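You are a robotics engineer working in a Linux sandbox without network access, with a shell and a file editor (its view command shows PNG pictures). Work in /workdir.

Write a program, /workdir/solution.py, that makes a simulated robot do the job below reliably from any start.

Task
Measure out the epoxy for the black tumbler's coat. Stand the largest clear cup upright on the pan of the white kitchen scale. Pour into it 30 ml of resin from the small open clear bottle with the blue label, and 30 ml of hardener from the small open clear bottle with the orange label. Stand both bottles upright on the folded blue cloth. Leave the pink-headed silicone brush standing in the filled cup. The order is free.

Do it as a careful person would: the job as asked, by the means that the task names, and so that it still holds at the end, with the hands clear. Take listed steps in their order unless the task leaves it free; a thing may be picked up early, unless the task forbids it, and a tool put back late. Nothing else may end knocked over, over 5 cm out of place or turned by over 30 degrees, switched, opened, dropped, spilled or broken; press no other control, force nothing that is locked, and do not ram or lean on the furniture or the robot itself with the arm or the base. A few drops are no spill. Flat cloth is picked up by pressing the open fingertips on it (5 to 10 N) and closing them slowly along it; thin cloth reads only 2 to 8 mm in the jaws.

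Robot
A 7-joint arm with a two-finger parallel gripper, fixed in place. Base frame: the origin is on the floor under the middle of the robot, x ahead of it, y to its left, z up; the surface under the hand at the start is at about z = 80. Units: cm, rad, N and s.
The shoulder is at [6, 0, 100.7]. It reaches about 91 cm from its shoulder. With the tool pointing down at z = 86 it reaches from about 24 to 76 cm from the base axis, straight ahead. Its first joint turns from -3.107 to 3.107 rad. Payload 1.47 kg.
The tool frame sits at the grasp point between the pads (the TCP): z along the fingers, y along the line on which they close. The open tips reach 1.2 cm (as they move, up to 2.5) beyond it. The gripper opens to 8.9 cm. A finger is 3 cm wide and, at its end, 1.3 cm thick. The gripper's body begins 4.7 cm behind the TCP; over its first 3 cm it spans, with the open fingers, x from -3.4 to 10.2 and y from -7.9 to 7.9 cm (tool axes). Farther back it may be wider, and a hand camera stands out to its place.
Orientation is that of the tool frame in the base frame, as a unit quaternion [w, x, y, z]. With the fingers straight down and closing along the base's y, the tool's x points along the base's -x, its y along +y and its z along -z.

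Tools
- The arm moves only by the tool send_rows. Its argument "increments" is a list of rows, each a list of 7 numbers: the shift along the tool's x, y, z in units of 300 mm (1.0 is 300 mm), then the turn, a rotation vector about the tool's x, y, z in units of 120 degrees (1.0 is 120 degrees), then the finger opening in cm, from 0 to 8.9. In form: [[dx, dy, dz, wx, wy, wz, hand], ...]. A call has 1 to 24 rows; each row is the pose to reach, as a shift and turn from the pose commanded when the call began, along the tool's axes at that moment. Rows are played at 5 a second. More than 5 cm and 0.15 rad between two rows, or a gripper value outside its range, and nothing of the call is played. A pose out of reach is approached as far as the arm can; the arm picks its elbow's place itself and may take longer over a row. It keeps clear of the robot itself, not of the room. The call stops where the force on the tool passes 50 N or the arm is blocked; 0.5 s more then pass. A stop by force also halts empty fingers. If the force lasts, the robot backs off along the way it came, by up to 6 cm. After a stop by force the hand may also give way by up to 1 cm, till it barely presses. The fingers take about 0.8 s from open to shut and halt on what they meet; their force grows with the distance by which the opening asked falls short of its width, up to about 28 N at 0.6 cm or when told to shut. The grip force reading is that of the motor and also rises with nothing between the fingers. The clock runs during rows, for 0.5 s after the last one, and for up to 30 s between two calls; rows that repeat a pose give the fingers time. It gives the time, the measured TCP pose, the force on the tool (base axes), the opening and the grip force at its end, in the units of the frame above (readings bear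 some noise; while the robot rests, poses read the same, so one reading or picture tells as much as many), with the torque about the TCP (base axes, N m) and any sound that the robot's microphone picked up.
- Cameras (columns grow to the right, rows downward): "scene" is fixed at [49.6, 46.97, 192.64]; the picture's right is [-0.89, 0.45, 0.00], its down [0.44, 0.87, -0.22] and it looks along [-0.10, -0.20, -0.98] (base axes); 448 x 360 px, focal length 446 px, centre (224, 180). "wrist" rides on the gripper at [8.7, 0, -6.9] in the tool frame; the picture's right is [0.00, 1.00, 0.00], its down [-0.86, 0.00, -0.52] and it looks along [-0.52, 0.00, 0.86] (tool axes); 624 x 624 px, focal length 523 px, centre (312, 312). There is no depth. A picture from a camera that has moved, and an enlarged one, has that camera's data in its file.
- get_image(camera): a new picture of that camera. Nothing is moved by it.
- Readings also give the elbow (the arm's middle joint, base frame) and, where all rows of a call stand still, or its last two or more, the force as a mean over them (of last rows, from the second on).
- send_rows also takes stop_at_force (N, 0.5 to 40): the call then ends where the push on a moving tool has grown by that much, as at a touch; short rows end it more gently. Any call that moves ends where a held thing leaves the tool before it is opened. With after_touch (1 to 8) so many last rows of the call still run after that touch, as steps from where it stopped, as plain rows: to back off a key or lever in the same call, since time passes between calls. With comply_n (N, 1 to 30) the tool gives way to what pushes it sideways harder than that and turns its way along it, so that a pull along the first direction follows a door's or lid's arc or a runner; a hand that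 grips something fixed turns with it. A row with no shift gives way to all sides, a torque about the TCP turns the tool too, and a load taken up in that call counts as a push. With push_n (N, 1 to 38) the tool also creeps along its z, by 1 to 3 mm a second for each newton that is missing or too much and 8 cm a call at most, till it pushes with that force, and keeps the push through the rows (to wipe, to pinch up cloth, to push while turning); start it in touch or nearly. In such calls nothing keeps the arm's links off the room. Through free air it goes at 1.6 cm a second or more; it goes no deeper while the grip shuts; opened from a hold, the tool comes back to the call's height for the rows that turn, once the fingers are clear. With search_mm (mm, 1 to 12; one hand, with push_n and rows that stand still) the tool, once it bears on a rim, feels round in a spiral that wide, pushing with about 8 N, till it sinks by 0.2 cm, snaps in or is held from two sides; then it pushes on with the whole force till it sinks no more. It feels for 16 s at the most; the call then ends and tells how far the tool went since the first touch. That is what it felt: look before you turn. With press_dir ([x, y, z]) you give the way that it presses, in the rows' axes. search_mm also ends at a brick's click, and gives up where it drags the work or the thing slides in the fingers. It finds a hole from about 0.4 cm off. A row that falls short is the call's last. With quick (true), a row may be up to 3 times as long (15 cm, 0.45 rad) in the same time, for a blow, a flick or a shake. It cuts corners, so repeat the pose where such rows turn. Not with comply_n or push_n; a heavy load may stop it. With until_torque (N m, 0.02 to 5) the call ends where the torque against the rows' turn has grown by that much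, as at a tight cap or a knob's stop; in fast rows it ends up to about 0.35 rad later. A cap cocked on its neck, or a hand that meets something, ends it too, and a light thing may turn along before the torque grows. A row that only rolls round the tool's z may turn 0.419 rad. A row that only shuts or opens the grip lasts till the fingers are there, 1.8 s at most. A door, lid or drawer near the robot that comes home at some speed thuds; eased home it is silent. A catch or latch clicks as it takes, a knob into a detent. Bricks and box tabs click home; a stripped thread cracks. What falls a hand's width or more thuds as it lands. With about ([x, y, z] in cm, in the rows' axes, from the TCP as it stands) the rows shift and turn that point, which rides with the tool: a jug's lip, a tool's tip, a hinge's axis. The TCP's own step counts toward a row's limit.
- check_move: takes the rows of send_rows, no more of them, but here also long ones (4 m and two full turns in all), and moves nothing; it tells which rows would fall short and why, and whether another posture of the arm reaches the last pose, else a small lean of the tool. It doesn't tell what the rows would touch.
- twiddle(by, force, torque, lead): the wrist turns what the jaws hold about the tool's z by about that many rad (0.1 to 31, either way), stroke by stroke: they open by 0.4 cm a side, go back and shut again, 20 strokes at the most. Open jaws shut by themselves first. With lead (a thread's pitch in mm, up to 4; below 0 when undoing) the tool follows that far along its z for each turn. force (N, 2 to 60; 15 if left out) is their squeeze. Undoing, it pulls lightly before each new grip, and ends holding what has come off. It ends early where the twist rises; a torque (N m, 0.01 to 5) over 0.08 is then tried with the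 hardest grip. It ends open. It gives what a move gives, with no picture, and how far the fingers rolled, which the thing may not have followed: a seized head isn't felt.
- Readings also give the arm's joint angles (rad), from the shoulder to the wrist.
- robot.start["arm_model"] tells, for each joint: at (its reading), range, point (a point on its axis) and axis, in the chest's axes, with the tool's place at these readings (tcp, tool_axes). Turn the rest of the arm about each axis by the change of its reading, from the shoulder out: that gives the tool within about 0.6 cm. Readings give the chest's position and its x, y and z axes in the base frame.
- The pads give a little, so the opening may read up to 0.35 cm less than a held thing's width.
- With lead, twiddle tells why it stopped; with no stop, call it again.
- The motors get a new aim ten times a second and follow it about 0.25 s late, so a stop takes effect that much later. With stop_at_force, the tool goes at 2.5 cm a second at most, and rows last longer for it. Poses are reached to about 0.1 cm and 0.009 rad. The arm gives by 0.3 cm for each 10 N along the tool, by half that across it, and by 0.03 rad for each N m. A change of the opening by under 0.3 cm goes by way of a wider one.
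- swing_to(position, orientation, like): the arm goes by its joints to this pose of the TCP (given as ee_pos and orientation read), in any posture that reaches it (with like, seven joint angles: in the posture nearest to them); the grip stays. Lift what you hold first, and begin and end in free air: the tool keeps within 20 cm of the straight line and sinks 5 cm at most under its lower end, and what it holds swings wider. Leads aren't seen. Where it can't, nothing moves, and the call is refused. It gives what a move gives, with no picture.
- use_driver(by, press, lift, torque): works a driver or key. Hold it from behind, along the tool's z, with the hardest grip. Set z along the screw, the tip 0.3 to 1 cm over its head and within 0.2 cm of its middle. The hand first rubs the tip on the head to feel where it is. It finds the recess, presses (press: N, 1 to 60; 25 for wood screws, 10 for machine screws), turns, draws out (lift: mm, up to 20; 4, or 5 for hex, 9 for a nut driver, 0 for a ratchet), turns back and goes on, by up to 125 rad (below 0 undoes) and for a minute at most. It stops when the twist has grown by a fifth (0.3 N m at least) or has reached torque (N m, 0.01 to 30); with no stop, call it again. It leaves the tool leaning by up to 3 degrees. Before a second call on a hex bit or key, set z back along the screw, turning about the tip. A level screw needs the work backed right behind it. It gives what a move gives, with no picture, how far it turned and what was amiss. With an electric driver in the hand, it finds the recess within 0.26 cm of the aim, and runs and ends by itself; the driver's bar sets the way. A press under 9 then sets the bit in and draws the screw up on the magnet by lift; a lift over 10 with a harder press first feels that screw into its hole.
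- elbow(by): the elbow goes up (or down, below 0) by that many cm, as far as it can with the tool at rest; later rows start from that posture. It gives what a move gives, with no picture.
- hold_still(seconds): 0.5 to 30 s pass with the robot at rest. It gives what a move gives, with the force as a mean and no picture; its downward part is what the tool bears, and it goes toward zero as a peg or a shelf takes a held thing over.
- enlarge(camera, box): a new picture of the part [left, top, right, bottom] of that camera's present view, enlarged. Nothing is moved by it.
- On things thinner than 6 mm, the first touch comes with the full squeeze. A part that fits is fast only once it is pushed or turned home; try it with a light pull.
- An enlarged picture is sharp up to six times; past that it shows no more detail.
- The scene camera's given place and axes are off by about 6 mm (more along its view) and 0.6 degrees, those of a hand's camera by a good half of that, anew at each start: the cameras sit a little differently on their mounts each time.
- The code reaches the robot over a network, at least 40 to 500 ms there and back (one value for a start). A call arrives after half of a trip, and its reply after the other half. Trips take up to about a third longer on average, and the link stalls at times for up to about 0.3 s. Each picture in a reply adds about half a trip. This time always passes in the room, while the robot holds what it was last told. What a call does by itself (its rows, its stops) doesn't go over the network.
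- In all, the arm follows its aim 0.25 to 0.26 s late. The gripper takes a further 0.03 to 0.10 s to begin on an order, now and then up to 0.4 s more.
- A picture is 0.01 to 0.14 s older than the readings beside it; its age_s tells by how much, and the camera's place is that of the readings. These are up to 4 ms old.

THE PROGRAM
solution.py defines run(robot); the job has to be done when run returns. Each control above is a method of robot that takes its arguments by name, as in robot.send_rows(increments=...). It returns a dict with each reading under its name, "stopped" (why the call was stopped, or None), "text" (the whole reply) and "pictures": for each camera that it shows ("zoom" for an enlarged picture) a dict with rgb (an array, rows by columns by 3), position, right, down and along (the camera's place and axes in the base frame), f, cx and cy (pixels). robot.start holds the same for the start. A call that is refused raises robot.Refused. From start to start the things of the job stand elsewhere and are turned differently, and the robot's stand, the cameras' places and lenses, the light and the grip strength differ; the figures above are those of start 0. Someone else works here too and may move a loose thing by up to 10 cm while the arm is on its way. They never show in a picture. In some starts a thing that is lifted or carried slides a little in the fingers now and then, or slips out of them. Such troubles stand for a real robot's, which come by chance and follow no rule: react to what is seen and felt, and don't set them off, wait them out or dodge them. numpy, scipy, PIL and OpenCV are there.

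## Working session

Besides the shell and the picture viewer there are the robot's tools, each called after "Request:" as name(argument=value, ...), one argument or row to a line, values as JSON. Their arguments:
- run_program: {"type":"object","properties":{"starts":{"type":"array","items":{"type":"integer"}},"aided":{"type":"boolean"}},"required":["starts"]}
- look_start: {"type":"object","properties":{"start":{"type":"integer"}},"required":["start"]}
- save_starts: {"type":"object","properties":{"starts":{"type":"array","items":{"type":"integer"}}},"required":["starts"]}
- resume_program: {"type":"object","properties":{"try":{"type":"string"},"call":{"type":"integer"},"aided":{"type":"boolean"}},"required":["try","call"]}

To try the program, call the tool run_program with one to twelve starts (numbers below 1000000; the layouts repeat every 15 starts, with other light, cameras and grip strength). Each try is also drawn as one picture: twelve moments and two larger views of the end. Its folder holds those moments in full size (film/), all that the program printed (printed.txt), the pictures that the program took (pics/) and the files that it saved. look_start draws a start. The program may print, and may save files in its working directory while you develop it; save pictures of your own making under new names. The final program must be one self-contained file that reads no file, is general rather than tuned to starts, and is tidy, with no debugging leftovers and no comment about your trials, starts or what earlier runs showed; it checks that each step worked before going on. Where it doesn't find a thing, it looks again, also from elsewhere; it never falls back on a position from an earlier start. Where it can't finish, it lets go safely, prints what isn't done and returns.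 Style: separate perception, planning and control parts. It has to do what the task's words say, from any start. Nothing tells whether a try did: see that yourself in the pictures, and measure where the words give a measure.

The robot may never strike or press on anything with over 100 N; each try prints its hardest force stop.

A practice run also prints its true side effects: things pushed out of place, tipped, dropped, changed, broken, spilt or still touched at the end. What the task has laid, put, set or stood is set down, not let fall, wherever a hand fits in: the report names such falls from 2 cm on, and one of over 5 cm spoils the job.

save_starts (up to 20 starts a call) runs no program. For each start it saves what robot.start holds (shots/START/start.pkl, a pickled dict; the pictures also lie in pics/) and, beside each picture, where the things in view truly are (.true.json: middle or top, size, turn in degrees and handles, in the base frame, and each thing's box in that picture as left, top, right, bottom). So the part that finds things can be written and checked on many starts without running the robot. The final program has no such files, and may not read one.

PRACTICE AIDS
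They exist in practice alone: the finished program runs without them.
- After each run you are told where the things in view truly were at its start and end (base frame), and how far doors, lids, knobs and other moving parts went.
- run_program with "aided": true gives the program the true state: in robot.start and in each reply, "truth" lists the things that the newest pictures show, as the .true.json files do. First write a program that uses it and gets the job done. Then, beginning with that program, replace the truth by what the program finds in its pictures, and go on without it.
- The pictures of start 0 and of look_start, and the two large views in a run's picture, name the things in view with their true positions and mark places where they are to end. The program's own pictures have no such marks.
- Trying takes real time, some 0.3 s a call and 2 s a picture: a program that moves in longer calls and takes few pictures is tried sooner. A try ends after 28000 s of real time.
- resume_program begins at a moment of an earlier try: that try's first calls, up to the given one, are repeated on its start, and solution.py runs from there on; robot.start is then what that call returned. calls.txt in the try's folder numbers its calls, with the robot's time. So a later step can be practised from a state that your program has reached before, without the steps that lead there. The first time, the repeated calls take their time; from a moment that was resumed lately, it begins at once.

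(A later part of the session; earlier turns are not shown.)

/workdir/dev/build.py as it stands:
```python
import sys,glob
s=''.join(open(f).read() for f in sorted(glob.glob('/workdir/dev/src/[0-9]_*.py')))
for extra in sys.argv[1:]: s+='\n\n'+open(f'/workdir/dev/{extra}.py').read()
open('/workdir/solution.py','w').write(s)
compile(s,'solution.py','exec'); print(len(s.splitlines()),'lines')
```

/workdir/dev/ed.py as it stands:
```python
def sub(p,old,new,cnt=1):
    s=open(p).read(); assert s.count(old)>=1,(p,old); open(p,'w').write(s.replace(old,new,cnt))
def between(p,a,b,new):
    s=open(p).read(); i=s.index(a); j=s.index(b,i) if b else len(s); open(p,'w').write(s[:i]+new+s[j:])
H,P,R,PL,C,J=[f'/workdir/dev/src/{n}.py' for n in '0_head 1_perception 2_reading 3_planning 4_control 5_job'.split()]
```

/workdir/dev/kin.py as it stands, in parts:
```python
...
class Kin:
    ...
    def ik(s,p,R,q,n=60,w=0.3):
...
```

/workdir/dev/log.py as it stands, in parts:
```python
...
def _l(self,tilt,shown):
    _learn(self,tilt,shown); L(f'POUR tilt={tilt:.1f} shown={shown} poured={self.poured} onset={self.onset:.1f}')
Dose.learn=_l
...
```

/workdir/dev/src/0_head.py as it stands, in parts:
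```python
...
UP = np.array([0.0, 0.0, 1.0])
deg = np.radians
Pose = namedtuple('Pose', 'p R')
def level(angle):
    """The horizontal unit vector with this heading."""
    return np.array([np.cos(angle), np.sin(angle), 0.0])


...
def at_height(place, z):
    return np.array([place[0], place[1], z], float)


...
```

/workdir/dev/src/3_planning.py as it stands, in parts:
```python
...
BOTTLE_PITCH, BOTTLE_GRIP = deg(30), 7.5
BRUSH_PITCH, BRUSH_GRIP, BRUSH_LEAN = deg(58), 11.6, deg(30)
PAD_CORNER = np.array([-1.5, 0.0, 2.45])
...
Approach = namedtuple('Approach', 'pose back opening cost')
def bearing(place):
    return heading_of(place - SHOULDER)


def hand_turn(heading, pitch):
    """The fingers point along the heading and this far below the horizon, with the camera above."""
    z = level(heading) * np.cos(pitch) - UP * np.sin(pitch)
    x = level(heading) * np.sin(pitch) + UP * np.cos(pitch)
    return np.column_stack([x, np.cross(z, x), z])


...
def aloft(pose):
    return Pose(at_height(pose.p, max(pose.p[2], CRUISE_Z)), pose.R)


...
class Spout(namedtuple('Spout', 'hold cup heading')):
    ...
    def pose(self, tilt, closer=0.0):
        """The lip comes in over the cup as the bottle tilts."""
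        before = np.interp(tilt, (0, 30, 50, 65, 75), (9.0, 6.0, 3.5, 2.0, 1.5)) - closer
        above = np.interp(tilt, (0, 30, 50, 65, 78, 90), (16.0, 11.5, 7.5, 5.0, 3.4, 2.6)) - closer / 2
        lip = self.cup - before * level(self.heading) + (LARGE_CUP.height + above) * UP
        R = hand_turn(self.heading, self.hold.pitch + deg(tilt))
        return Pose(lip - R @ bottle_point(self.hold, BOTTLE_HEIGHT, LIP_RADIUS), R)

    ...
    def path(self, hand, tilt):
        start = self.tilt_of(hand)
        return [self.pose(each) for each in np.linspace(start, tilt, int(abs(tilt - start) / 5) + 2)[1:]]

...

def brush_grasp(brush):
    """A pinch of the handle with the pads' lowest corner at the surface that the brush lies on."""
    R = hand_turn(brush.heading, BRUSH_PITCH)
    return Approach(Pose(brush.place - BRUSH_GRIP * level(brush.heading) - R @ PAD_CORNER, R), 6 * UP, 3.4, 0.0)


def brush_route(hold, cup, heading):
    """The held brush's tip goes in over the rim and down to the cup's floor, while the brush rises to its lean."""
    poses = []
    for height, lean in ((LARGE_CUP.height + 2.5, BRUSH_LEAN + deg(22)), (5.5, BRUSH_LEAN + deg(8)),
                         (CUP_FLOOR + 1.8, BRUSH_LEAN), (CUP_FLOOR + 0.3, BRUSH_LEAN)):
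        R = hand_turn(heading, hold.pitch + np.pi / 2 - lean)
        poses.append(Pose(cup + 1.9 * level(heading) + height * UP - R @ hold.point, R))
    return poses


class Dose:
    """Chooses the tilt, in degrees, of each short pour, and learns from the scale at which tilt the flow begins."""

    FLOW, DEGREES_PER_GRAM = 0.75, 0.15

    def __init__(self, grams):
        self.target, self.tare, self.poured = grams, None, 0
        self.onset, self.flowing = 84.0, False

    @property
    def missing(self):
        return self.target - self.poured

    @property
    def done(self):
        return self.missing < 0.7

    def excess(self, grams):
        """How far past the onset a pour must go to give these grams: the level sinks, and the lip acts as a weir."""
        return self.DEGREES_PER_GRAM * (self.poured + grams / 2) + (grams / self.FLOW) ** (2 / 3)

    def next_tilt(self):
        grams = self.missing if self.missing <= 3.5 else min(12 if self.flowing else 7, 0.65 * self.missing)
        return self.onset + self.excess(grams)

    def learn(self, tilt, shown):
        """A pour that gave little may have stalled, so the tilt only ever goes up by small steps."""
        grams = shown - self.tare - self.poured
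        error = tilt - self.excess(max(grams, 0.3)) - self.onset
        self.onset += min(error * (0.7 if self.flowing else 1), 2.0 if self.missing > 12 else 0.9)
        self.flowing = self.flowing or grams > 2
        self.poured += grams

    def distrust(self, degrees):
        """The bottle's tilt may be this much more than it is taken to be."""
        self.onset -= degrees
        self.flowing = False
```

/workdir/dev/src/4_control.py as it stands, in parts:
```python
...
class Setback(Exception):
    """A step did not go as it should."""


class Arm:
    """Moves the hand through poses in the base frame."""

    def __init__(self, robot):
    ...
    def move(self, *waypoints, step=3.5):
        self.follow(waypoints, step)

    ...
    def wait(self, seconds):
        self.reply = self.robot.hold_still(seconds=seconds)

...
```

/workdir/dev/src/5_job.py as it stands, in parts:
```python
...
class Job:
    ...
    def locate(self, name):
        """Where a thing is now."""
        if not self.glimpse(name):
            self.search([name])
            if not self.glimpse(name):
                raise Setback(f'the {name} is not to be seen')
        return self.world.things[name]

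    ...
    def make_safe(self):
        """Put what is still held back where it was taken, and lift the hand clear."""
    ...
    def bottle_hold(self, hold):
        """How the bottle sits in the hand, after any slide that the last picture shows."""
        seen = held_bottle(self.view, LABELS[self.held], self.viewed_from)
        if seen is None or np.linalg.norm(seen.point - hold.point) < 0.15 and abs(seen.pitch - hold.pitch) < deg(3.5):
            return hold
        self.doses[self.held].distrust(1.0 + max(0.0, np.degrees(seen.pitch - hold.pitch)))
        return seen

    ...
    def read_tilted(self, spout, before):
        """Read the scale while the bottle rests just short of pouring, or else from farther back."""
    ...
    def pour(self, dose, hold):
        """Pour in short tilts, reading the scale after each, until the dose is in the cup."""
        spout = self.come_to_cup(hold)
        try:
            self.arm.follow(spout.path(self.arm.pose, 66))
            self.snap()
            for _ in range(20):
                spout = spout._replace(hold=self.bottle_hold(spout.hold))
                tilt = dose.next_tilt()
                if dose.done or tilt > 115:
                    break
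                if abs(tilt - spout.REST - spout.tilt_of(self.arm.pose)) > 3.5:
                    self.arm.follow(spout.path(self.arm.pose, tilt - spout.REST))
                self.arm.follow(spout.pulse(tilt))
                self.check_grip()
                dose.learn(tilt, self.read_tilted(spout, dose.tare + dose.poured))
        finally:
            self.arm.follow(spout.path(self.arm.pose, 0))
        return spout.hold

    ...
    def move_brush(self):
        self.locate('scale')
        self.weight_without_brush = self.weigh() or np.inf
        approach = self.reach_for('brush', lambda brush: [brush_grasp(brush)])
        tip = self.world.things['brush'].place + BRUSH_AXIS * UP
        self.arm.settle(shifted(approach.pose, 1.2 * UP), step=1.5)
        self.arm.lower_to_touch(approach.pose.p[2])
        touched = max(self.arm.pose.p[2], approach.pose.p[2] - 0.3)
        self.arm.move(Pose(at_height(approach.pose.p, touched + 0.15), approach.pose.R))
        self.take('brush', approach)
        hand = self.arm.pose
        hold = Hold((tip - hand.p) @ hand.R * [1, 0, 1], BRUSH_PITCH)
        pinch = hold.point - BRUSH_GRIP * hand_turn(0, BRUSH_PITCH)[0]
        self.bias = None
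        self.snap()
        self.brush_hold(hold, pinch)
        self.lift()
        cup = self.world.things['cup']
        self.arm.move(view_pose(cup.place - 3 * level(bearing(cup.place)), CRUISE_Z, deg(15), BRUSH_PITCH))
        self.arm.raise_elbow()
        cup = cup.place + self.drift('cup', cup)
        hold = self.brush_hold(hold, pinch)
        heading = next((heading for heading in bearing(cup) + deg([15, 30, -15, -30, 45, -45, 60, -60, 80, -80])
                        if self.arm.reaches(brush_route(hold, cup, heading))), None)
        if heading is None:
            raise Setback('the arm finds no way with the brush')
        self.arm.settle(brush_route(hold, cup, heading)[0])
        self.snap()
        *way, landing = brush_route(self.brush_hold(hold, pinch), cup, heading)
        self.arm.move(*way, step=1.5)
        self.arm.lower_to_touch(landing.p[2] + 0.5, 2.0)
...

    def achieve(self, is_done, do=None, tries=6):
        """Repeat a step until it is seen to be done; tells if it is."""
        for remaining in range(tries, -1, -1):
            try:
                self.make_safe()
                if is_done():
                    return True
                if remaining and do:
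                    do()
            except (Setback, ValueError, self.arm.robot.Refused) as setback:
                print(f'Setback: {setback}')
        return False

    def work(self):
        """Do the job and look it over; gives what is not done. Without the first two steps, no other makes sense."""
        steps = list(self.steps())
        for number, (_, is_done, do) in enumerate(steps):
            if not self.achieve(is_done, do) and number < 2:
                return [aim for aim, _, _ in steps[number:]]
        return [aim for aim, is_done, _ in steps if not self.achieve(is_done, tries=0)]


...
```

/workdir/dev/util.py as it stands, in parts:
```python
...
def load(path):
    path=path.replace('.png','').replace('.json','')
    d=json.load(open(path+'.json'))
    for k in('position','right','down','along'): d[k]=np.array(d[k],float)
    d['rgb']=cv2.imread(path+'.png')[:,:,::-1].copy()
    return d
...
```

View /workdir/view/a.png

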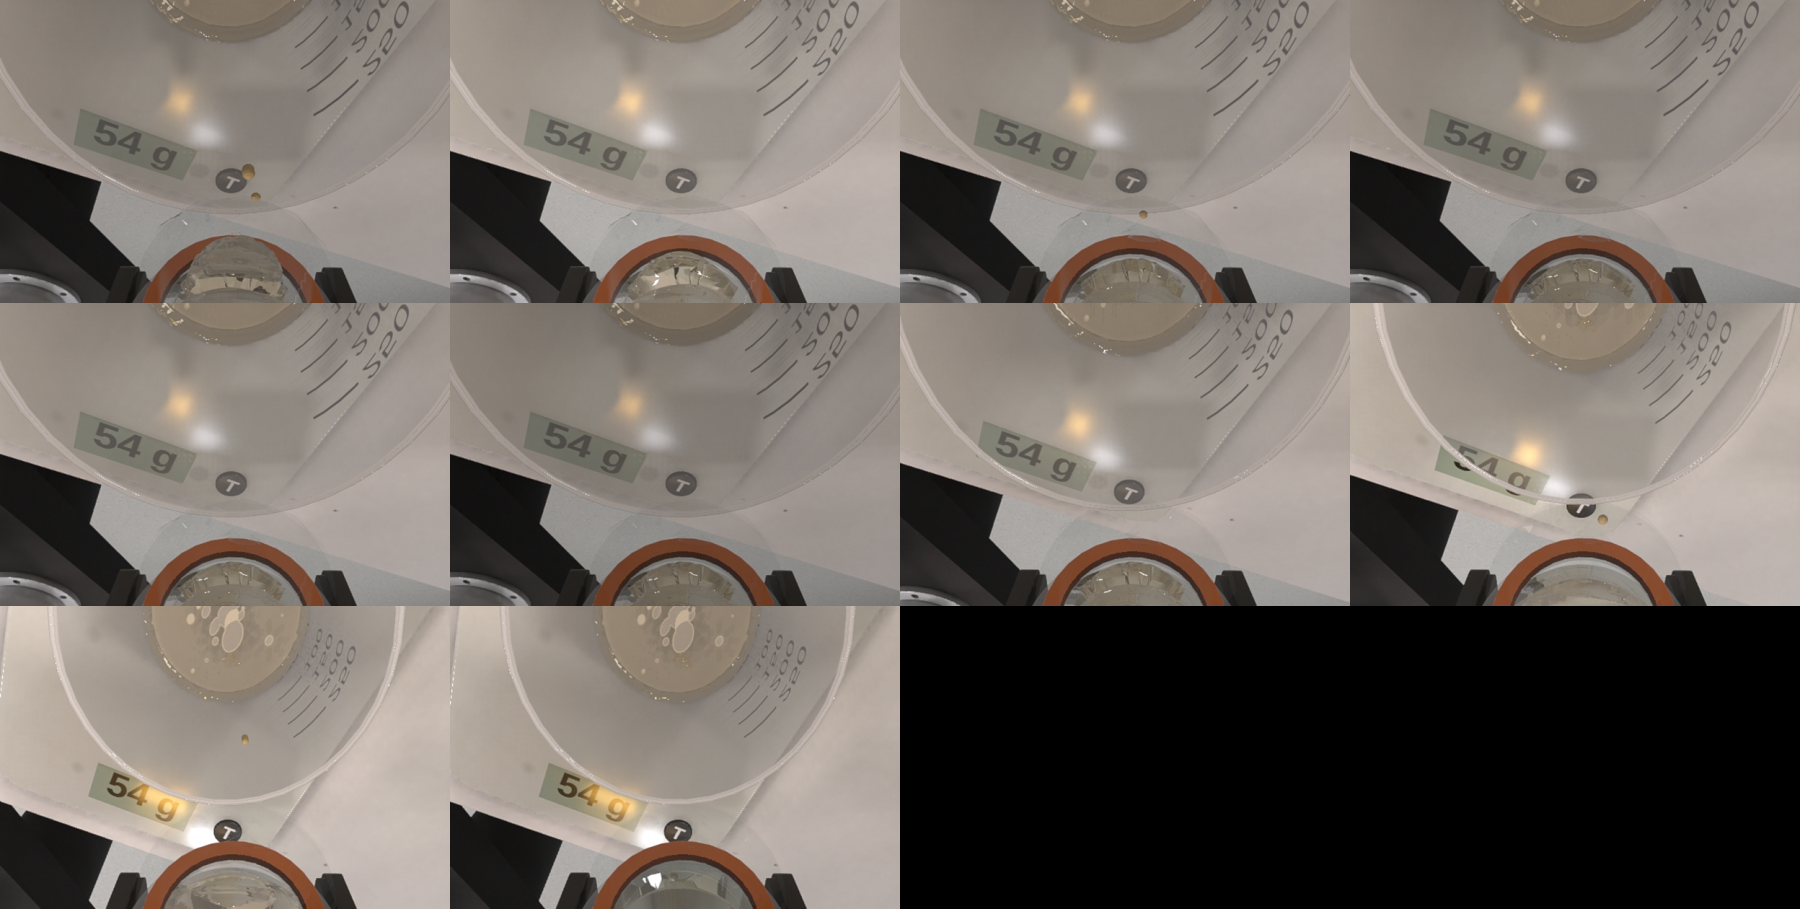

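```bash
cd /workdir; cat dev/kin.py | head -60; for r in runs/019_start4[79] runs/019_start5[034]; do grep -A40 "> take brush" $r/log.txt | grep -E "send_|elbow|check" | sed -E 's/.*(n=[0-9]+).* p=(\[[^]]*\]).*(q=\[[^]]*\])(.{0,30}).*/\1 \2 \3 \4/' | head -11 | tail -8; echo; done
```

```text
import numpy as np
from scipy.spatial.transform import Rotation as Rot
class Kin:
    def __init__(s,start):
        m=start['arm_model']; A=np.array(start['chest axes'],float).T; o=np.array(start['chest position'],float)
        s.at=np.array(m['at']); s.rng=np.array(m['range'])
        s.pt=np.array(m['point'])@A.T+o; s.ax=np.array(m['axis'])@A.T; s.ax/=np.linalg.norm(s.ax,axis=1)[:,None]
        s.tcp=A@np.array(m['tcp'])+o; s.Rt=A@np.array(m['tool_axes']).T
        s.K=[np.array([[0,-a[2],a[1]],[a[2],0,-a[0]],[-a[1],a[0],0]]) for a in s.ax]
    def fk(s,q):
        R=np.eye(3); t=np.zeros(3); P=[];Ax=[]
        for i in range(7):
            P.append(R@s.pt[i]+t); Ax.append(R@s.ax[i])
            d=q[i]-s.at[i]; Ri=np.eye(3)+np.sin(d)*s.K[i]+(1-np.cos(d))*s.K[i]@s.K[i]
            t=t+R@(s.pt[i]-Ri@s.pt[i]); R=R@Ri
        return R@s.tcp+t,R@s.Rt,np.array(P),np.array(Ax)
    def ik(s,p,R,q,n=60,w=0.3):
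        q=np.array(q,float)
        for i in range(n):
            pp,RR,P,Ax=s.fk(q)
            e=np.r_[(p-pp)/30,Rot.from_matrix(R@RR.T).as_rotvec()]
            J=np.vstack([np.cross(Ax,pp-P).T/30,Ax.T])
            Ji=J.T@np.linalg.inv(J@J.T+1e-3*np.eye(6))
            g=np.zeros(7); g[2]=-w*q[2]
            dq=Ji@e+(np.eye(7)-Ji@J)@g*(i<n-8)
            dq*=min(1,0.4/max(abs(dq).max(),1e-9))
            q=np.clip(q+dq,s.rng[:,0],s.rng[:,1])
        return q,np.linalg.norm(e)
n=11 [40.87, 25.35, 105.15] q=[ 0.28 -0.55  0.24  2.48  0.52  0.73 -0.71]   
n=5 [43.24, 27.2, 102.67] q=[ 0.16 -0.08  0.45  1.96  0.05  1.24 -0.34]   
n=1 [43.29, 27.13, 102.76] q=[ 0.16 -0.09  0.45  1.96  0.04  1.24 -0.33]   
n=8 [45.76, 30.64, 95.65] q=[ 0.36  0.52  0.47  1.4  -0.27  1.7  -0.09]   
n=11 [45.73, 30.56, 93.89] q=[ 0.35  0.52  0.47  1.44 -0.27  1.65 -0.08]  stopped in row 11: the force 
n=2 [45.73, 30.56, 93.89] q=[ 0.35  0.52  0.47  1.44 -0.27  1.65 -0.08]   
n=2 [46.66, 31.94, 97.53] q=[ 0.4   0.57  0.46  1.26 -0.28  1.79 -0.09]   
n=6 [46.8, 31.8, 104.9] q=[ 0.14 -0.07  0.48  1.95  0.13  1.02 -0.37]   

n=11 [41.59, 32.18, 104.98] q=[ 0.41 -0.36  0.25  2.35  0.46  0.66 -0.66]   
n=6 [44.14, 34.61, 102.51] q=[ 0.4   0.23  0.4   1.59 -0.11  1.44 -0.21]   
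n=1 [43.98, 34.63, 102.5] q=[ 0.4   0.22  0.4   1.6  -0.11  1.44 -0.21]   
n=8 [46.06, 38.18, 95.28] q=[ 0.67  0.87  0.33  0.81 -0.32  2.   -0.14]   
n=11 [46.05, 38.17, 93.77] q=[ 0.66  0.86  0.33  0.88 -0.32  1.94 -0.13]  stopped in row 10: the force 
n=2 [46.05, 38.17, 93.77] q=[ 0.66  0.86  0.33  0.88 -0.32  1.94 -0.13]   
n=3 [46.71, 39.26, 96.15] q=[ 0.77  1.07  0.22  0.41 -0.3   2.17 -0.21]   
n=7 [46.71, 39.39, 104.96] q=[ 0.39  0.11  0.38  1.76  0.04  1.03 -0.29]   

n=12 [39.26, 23.73, 104.73] q=[ 0.14 -0.65  0.34  2.54  0.63  0.79 -0.8 ]   
n=5 [39.67, 24.03, 102.93] q=[-0.03 -0.28  0.57  2.1   0.16  1.26 -0.45]   
n=1 [39.54, 24.1, 102.71] q=[-0.03 -0.28  0.57  2.11  0.17  1.26 -0.44]   
n=8 [42.22, 27.63, 95.49] q=[ 0.12  0.36  0.69  1.67 -0.27  1.6  -0.05]   
n=11 [42.11, 27.56, 94.2] q=[ 0.12  0.37  0.68  1.7  -0.28  1.57 -0.05]  stopped in row 9: the force o
n=2 [42.11, 27.56, 94.2] q=[ 0.12  0.37  0.68  1.7  -0.28  1.57 -0.05]   
n=2 [43.16, 28.83, 97.91] q=[ 0.17  0.41  0.68  1.53 -0.28  1.7  -0.04]   
n=6 [43.17, 28.88, 104.94] q=[-0.03 -0.27  0.58  2.11  0.29  1.03 -0.48]   

n=11 [41.28, 32.18, 105.0] q=[ 0.41 -0.37  0.25  2.35  0.47  0.67 -0.67]   
n=6 [43.51, 34.49, 102.62] q=[ 0.38  0.17  0.41  1.66 -0.08  1.39 -0.23]   
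n=8 [45.66, 38.04, 95.49] q=[ 0.64  0.81  0.35  0.92 -0.31  1.94 -0.12]   
n=11 [45.72, 37.97, 93.77] q=[ 0.63  0.8   0.35  0.98 -0.3   1.88 -0.11]  stopped in row 11: the force 
n=2 [45.61, 38.05, 93.75] q=[ 0.63  0.8   0.35  0.98 -0.3   1.88 -0.11]   
n=2 [46.51, 39.66, 97.27] q=[ 0.75  1.04  0.3   0.44 -0.34  2.16 -0.18]   
n=7 [46.54, 39.71, 104.94] q=[ 0.32  0.12  0.46  1.75  0.01  1.04 -0.27]   
n=0 [42.21, 35.37, 105.99] q=[ 0.3  -0.31  0.44  2.27  0.24  0.62 -0.18]   

n=11 [44.4, 29.49, 104.91] q=[ 0.24 -0.36  0.33  2.34  0.51  0.66 -0.68]   
n=6 [46.99, 31.04, 102.76] q=[ 0.22  0.22  0.5   1.61 -0.12  1.43 -0.21]   
n=1 [46.85, 31.24, 102.61] q=[ 0.22  0.22  0.5   1.61 -0.13  1.42 -0.2 ]   
n=8 [49.22, 34.81, 95.51] q=[ 0.54  0.87  0.41  0.82 -0.36  1.99 -0.11]   
n=11 [49.24, 34.63, 93.79] q=[ 0.52  0.85  0.42  0.91 -0.35  1.93 -0.1 ]  stopped in row 11: the force 
n=2 [49.24, 34.63, 93.78] q=[ 0.52  0.85  0.42  0.91 -0.35  1.93 -0.1 ]   
n=2 [50.03, 35.84, 96.52] q=[ 0.67  1.07  0.29  0.4  -0.34  2.17 -0.19]   
n=7 [50.07, 35.65, 105.03] q=[ 0.19  0.12  0.49  1.76  0.02  1.03 -0.28]   
```

```bash
cd /workdir; for r in runs/0{12,13,19}_*; do echo -n "$r: "; grep -h -A1 -E "> take (resin|hardener|brush|cup)" $r/log.txt | grep -o -E " o=[0-9.]+" | head -7 | tr -d '\n'; echo -n "  | "; grep -h -B1 -E "> take (resin|hardener|brush|cup)" $r/log.txt | grep -o -E " o=[0-9.]+" | head -4| tr -d '\n'; echo; done; python3 - <<'E'
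import sys,pickle; sys.path.insert(0,'dev')
from kin import *
exec(open('dev/src/0_head.py').read()+open('dev/src/1_perception.py').read()+open('dev/src/3_planning.py').read())
st=pickle.load(open('shots/0/start.pkl','rb')); K=Kin(st); print(K.rng)
np.set_printoptions(precision=2,suppress=True)
for cup in ([36,36],[43,29],[46.6,39.5],[50,36]):
  cup=np.array([*cup,81.8])
  for pitch in (126,134,142):
    o=[]
    for sw in (-110,-90,-70,-50,-30,30,50,70,90,110):
        q=np.array([bearing(cup),0,0,1.8,0,1.0,0]); h=bearing(cup)+deg(sw)
        for a in np.linspace(0,1,8):
            R=hand_turn(bearing(cup)+a*deg(sw),deg(70+a*(pitch-70))); p=cup+UP*(22-9*a)-2*level(h)
            q,e=K.ik(p,R,q,n=25,w=0.1)
        o.append(f'{sw}:'+(f'{q[3]:.1f}/{q[5]:.1f}/{q[6]:.1f}' if e<0.01 else 'X'))
    print(cup[:2],pitch,' '.join(o))
E
```

```text
runs/012_start16:   |  o=3.95 o=4.03 o=7.58 o=7.62
runs/012_start17:  o=0.95 o=5.13 o=1.05  |  o=4.04 o=7.55 o=7.61 o=3.4
runs/012_start18:  o=0.9 o=5.06 o=0.0 o=1.11  |  o=4.0 o=7.59 o=7.55 o=3.42
runs/012_start19:  o=5.14 o=1.07  |  o=3.94 o=7.58 o=7.63 o=3.34
runs/012_start20:   |  o=4.06 o=7.59 o=7.57 o=3.44
runs/012_start22:   |  o=4.01 o=7.59 o=7.6 o=3.34
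runs/012_start23:  o=5.07  |  o=4.01 o=7.59 o=7.57 o=3.45
runs/012_start24:  o=0.88 o=5.11 o=1.1  |  o=3.96 o=7.55 o=7.6 o=3.39
runs/013_start30:  o=0.93 o=5.09 o=5.17 o=1.1  |  o=3.94 o=7.6 o=7.59 o=3.43
runs/013_start31:  o=0.9 o=5.0 o=5.0 o=1.06  |  o=4.01 o=7.58 o=7.58 o=3.41
runs/013_start36:  o=0.94 o=5.15 o=5.04 o=1.06  |  o=4.03 o=7.57 o=7.58 o=3.44
runs/013_start40:  o=0.85 o=5.16 o=5.13 o=5.01 o=5.0 o=1.1  |  o=3.99 o=7.57 o=7.54 o=7.59
runs/019_start40:  o=0.88 o=5.15 o=5.09 o=1.03 o=1.06  |  o=4.03 o=7.55 o=7.59 o=3.38
runs/019_start47:  o=0.89 o=5.07 o=5.1 o=1.13  |  o=3.94 o=7.59 o=7.56 o=3.4
runs/019_start48:  o=0.89 o=5.17 o=5.15 o=5.06 o=1.09  |  o=4.03 o=7.54 o=7.57 o=7.56
runs/019_start49:  o=0.96 o=5.1 o=5.08 o=5.11 o=5.14 o=5.11 o=1.07  |  o=4.01 o=7.59 o=7.59 o=7.6
runs/019_start50:  o=0.91 o=5.07 o=5.13 o=1.07  |  o=4.01 o=7.58 o=7.61 o=3.38
runs/019_start52:  o=0.86 o=5.1 o=4.99 o=4.99 o=5.0 o=4.98 o=5.01  |  o=3.95 o=7.58 o=7.57 o=7.57
runs/019_start53:  o=0.93 o=4.99 o=5.07 o=1.09  |  o=3.94 o=7.58 o=7.6 o=3.33
runs/019_start54:  o=0.89 o=5.05 o=5.07 o=1.08  |  o=3.95 o=7.59 o=7.58 o=3.41
[[-3.05433  3.05433]
 [-2.02458  2.05949]
 [-3.05433  3.05433]
 [-0.05236  3.15905]
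 [-3.05433  3.05433]
 [-1.65806  3.10669]
 [-3.05433  3.05433]]
[36. 36.] 126 -110:2.2/1.0/1.3 -90:2.0/1.2/1.0 -70:1.9/1.4/0.8 -50:1.7/1.6/0.6 -30:1.5/1.8/0.4 30:1.5/1.8/-0.4 50:1.7/1.6/-0.6 70:1.9/1.4/-0.8 90:2.0/1.2/-1.0 110:2.2/1.0/-1.3
[36. 36.] 134 -110:2.2/1.1/1.1 -90:2.0/1.3/0.9 -70:1.8/1.6/0.8 -50:1.6/1.8/0.6 -30:1.4/1.9/0.4 30:1.4/1.9/-0.4 50:1.6/1.8/-0.6 70:1.8/1.6/-0.8 90:2.0/1.3/-0.9 110:2.2/1.1/-1.1
[36. 36.] 142 -110:2.2/1.1/1.0 -90:2.0/1.4/0.9 -70:1.7/1.7/0.7 -50:1.5/1.9/0.6 -30:1.2/2.1/0.4 30:1.2/2.1/-0.4 50:1.5/1.9/-0.6 70:1.7/1.7/-0.7 90:2.0/1.4/-0.9 110:2.2/1.1/-1.0
[43. 29.] 126 -110:2.2/1.0/1.3 -90:2.0/1.2/1.0 -70:1.8/1.4/0.8 -50:1.7/1.6/0.6 -30:1.5/1.8/0.4 30:1.5/1.8/-0.4 50:1.7/1.6/-0.6 70:1.8/1.4/-0.8 90:2.0/1.2/-1.0 110:2.2/1.0/-1.3
[43. 29.] 134 -110:2.2/1.1/1.1 -90:2.0/1.3/1.0 -70:1.8/1.6/0.8 -50:1.6/1.8/0.6 -30:1.4/1.9/0.4 30:1.4/1.9/-0.4 50:1.6/1.8/-0.6 70:1.8/1.6/-0.8 90:2.0/1.3/-1.0 110:2.2/1.1/-1.1
[43. 29.] 142 -110:2.2/1.1/1.0 -90:2.0/1.4/0.9 -70:1.7/1.7/0.7 -50:1.5/1.9/0.6 -30:1.2/2.1/0.4 30:1.2/2.1/-0.4 50:1.5/1.9/-0.6 70:1.7/1.7/-0.7 90:2.0/1.4/-0.9 110:2.2/1.1/-1.0
[46.6 39.5] 126 -110:1.8/1.0/1.3 -90:1.6/1.3/1.1 -70:1.4/1.6/0.9 -50:1.1/1.8/0.7 -30:0.7/2.0/0.5 30:0.7/2.0/-0.5 50:1.1/1.8/-0.7 70:1.4/1.6/-0.9 90:1.6/1.3/-1.1 110:1.8/1.0/-1.3
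[46.6 39.5] 134 -110:1.9/1.1/1.2 -90:1.6/1.4/1.1 -70:1.3/1.7/0.9 -50:0.9/2.0/0.7 -30:X 30:X 50:0.9/2.0/-0.7 70:1.3/1.7/-0.9 90:1.6/1.4/-1.1 110:1.9/1.1/-1.2
[46.6 39.5] 142 -110:1.9/1.1/1.1 -90:1.6/1.5/1.0 -70:1.2/1.8/0.9 -50:0.6/2.2/0.8 -30:X 30:X 50:0.6/2.2/-0.8 70:1.2/1.8/-0.9 90:1.6/1.5/-1.0 110:1.9/1.1/-1.1
[50. 36.] 126 -110:1.8/1.0/1.3 -90:1.6/1.3/1.1 -70:1.4/1.6/0.9 -50:1.1/1.8/0.7 -30:0.7/2.1/0.5 30:0.7/2.1/-0.5 50:1.1/1.8/-0.7 70:1.4/1.6/-0.9 90:1.6/1.3/-1.1 110:1.8/1.0/-1.3
[50. 36.] 134 -110:1.9/1.1/1.2 -90:1.6/1.4/1.1 -70:1.3/1.7/0.9 -50:0.9/2.0/0.7 -30:X 30:X 50:0.9/2.0/-0.7 70:1.3/1.7/-0.9 90:1.6/1.4/-1.1 110:1.9/1.1/-1.2
[50. 36.] 142 -110:1.9/1.1/1.1 -90:1.6/1.5/1.0 -70:1.2/1.8/0.9 -50:0.5/2.2/0.8 -30:X 30:X 50:0.5/2.2/-0.8 70:1.2/1.8/-0.9 90:1.6/1.5/-1.0 110:1.9/1.1/-1.1
```

```bash
cd /workdir; python3 - <<'E'
import json,glob
print(sorted(round(json.load(open(f))['f']) for f in glob.glob('runs/01[239]_*/pics/000_wrist.json')+glob.glob('shots/*/pics/000_wrist.json')))
import sys; sys.path.insert(0,'dev')
from ed import *
sub(PL,"BRUSH_PITCH, BRUSH_GRIP, BRUSH_LEAN = deg(58), 11.6, deg(30)","BRUSH_PITCH, BRUSH_GRIP, BRUSH_LEAN = deg(72), 12.2, deg(28)")
between(PL,"def brush_grasp","def brush_route",'''def brush_grasp(brush):
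    """A pinch of the handle with the pads' lowest corner on the surface; the hand comes from over the head."""
    R, ahead = hand_turn(brush.heading, BRUSH_PITCH), level(brush.heading)
    return Approach(Pose(brush.place - BRUSH_GRIP * ahead - R @ PAD_CORNER, R), 6 * UP + 3.5 * ahead, 3.4, 0.0)


''')
between(PL,"class Dose:",None,'''class Dose:
    """Chooses the tilt, in degrees, of each short pour, and learns from the scale at which tilt the flow begins."""

    FLOW, DEGREES_PER_GRAM = 0.75, 0.15

    def __init__(self, grams):
        self.target, self.tare, self.poured = grams, None, 0
        self.onset, self.flowing, self.dry = 84.0, False, False
        self.unseen = 0.0  # grams that may be in the cup although the scale does not show them yet

    @property
    def done(self):
        return self.target - self.poured < 0.7

    @property
    def portion(self):
        """The grams that the next pour is to give."""
        missing = self.target - self.poured - self.unseen
        return max(missing, 1.0) if missing <= 3.5 else min(12 if self.flowing else 7, 0.65 * missing)

    def excess(self, grams):
        """How far past the onset a pour must go to give these grams: the level sinks, and the lip acts as a weir."""
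        return self.DEGREES_PER_GRAM * (self.poured + self.unseen + grams / 2) + (grams / self.FLOW) ** (2 / 3)

    def next_tilt(self):
        return self.onset + self.excess(self.portion)

    def gain(self, shown):
        return shown - self.tare - self.poured

    def falls_short(self, shown):
        return self.gain(shown) < 0.4 * self.portion

    def learn(self, tilt, shown):
        """Take in the reading after a pour. A low one may lag behind, so it takes a second one to raise the onset."""
        grams, short, unseen = self.gain(shown), self.falls_short(shown), 0.0
        if short and not self.dry:
            unseen = self.portion - grams
        elif short or not self.unseen:
            error = tilt - self.excess(max(grams, 0.3)) - self.onset
            self.onset += min(error * (0.7 if self.flowing else 1), 2.0 if self.target - self.poured > 12 else 0.9)
        self.dry, self.unseen, self.flowing = short, unseen, self.flowing or grams > 2
        self.poured += grams

    def distrust(self, degrees):
        """The bottle's tilt may be this much more than it is taken to be."""
        self.onset -= degrees
        self.flowing = False
''')
sub(J,"""        if seen is None or np.linalg.norm(seen.point - hold.point) < 0.15 and abs(seen.pitch - hold.pitch) < deg(3.5):
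""","""        if seen is None or np.linalg.norm(seen.point - hold.point) < 0.2:
""")
sub(J,"""                dose.learn(tilt, self.read_tilted(spout, dose.tare + dose.poured))
""","""                shown = self.read_tilted(spout, dose.tare + dose.poured)
                if dose.falls_short(shown):
                    self.arm.wait(3)
                    shown = self.read_tilted(spout, shown)
                dose.learn(tilt, shown)
""")
sub(J,"""        touched = max(self.arm.pose.p[2], approach.pose.p[2] - 0.3)
        self.arm.move(Pose(at_height(approach.pose.p, touched + 0.15), approach.pose.R))
""","")
sub(J,"CRUISE_Z, deg(15), BRUSH_PITCH))","CRUISE_Z))")
sub(J,"deg([15, 30, -15, -30, 45, -45, 60, -60, 80, -80])","deg([-70, 70, -90, 90, -50, 50, -110, 110])")
sub(C,'''    """A step did not go as it should."""
''','''    """A step did not go as it should."""


class Missing(Setback):
    """A search of the whole workplace did not show a thing."""
''')
sub(J,"raise Setback(f'the {name} is not to be seen')","raise Missing(f'the {name} is not to be seen')")
between(J,"    def achieve","    def work",'''    def achieve(self, is_done, do=None, tries=6):
        """Repeat a step until it is seen to be done; tells if it is."""
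        while tries >= 0:
            try:
                self.make_safe()
                if is_done():
                    return True
                if tries:
                    do()
            except (Setback, ValueError, self.arm.robot.Refused) as setback:
                print(f'Setback: {setback}')
                if isinstance(setback, Missing):
                    tries = min(tries, 2)
            tries -= 1
        return False

''')
E
cat > dev/simdose.py <<'E'
import numpy as np
exec(open('/workdir/dev/src/0_head.py').read()+open('/workdir/dev/src/1_perception.py').read()+open('/workdir/dev/src/3_planning.py').read())
rng=np.random.default_rng(0)
for pst,sd in ((0,0.3),(0.08,0.3),(0.25,0.3),(0.08,2.0)):
    out=[];N=[]
    for k in range(3000):
        d=Dose(31.0); t0=14+rng.uniform(-.5,.5); d.tare=round(t0); on=rng.choice([85.1,83.5])+rng.normal(0,sd); m=0; last=d.tare
        for n in range(20):
            if d.done: break
            t=d.next_tilt(); g=0; e=t+rng.normal(0,0.3)
            for _ in range(20): g+=0.75*max(e-on-0.15*(m+g),0)**1.5/20
            m+=g
            last=last if rng.random()<pst else round(t0+m)
            d.learn(t,last)
        out.append(m); N.append(n)
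    print(pst,sd,np.percentile(out,[0,1,10,50,90,99,100]).round(1),np.mean(N),max(N))
E
python3 dev/simdose.py
```

```text
[523, 523, 523, 523, 523, 523, 523, 523, 523, 523, 523, 523, 523, 523, 523, 523, 523, 523, 523, 523, 523, 523, 523]
0 0.3 [30.  30.2 30.5 31.2 32.  32.7 33.7] 5.008 8
0.08 0.3 [30.1 30.2 30.5 31.2 32.2 35.9 45.7] 5.148333333333333 14
0.25 0.3 [30.  30.2 30.6 31.5 35.6 49.4 79. ] 5.7156666666666665 17
0.08 2.0 [30.  30.2 30.5 31.3 32.4 36.7 46.2] 5.34 13
```

```bash
cd /workdir; python3 - <<'E'
import sys; sys.path.insert(0,'dev')
from ed import *
between(PL,"class Dose:",None,'''class Dose:
    """Chooses the tilt, in degrees, of each short pour, and learns from the scale at which tilt the flow begins."""

    FLOW, DEGREES_PER_GRAM = 0.75, 0.15

    def __init__(self, grams):
        self.target, self.tare, self.poured = grams, None, 0
        self.onset, self.flowing = 84.0, False
        self.unseen = 0.0  # grams that may be in the cup although the scale does not show them yet

    @property
    def missing(self):
        return self.target - self.poured

    @property
    def done(self):
        return self.missing < 0.7

    @property
    def portion(self):
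        """The grams that the next pour is to give."""
        rest = self.missing - self.unseen
        return max(rest, 1.0) if rest <= 3.5 else min(12 if self.flowing else 7, 0.65 * rest)

    def excess(self, grams):
        """How far past the onset a pour must go to give these grams: the level sinks, and the lip acts as a weir."""
        return self.DEGREES_PER_GRAM * (self.poured + self.unseen + grams / 2) + (grams / self.FLOW) ** (2 / 3)

    def next_tilt(self):
        return self.onset + self.excess(self.portion)

    def gain(self, shown):
        return shown - self.tare - self.poured

    def falls_short(self, shown):
        return self.gain(shown) < 0.4 * self.portion

    def learn(self, tilt, shown):
        """Take in the reading after a pour. The first low one may lag behind, and the one after it may count two
        pours, so neither tells of the onset."""
        grams, short = self.gain(shown), self.falls_short(shown)
        if short == (self.unseen > 0):
            error = tilt - self.excess(max(grams, 0.3)) - self.onset
            self.onset += min(error * (0.7 if self.flowing else 1), 1.5 if self.missing > 12 else 0.9)
        self.unseen = min(self.unseen + self.portion, self.missing) - grams if short else 0.0
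        self.flowing = self.flowing or grams > 2
        self.poured += grams

    def distrust(self, degrees):
        """The bottle's tilt may be this much more than it is taken to be."""
        self.onset -= degrees
        self.flowing = False
''')
sub(PL,"1.5 if self.missing > 12 else 0.9)","1.5 if self.missing > 12 else 0.9)")
E
sed -i 's/(0.08,2.0))/(0.08,2.0),(0,4))/' dev/simdose.py; python3 dev/simdose.py
```

```text
0 0.3 [30.  30.2 30.5 31.2 32.  32.7 33.4] 5.025 8
0.08 0.3 [30.  30.2 30.5 31.2 32.2 33.6 38.7] 5.105333333333333 10
0.25 0.3 [30.  30.2 30.6 31.5 34.1 41.3 56.5] 5.384 16
0.08 2.0 [30.  30.1 30.5 31.3 32.3 34.6 69.5] 5.463666666666667 19
0 4 [23.3 30.1 30.5 31.2 32.1 33.4 41. ] 6.017666666666667 19
```

```bash
cd /workdir; python3 - <<'E'
import sys; sys.path.insert(0,'dev')
from ed import *
sub('/workdir/dev/log.py',"onset={self.onset:.1f}')","onset={self.onset:.1f} unseen={self.unseen:.1f}')")
E
python3 dev/build.py log
```

```text
1414 lines
```

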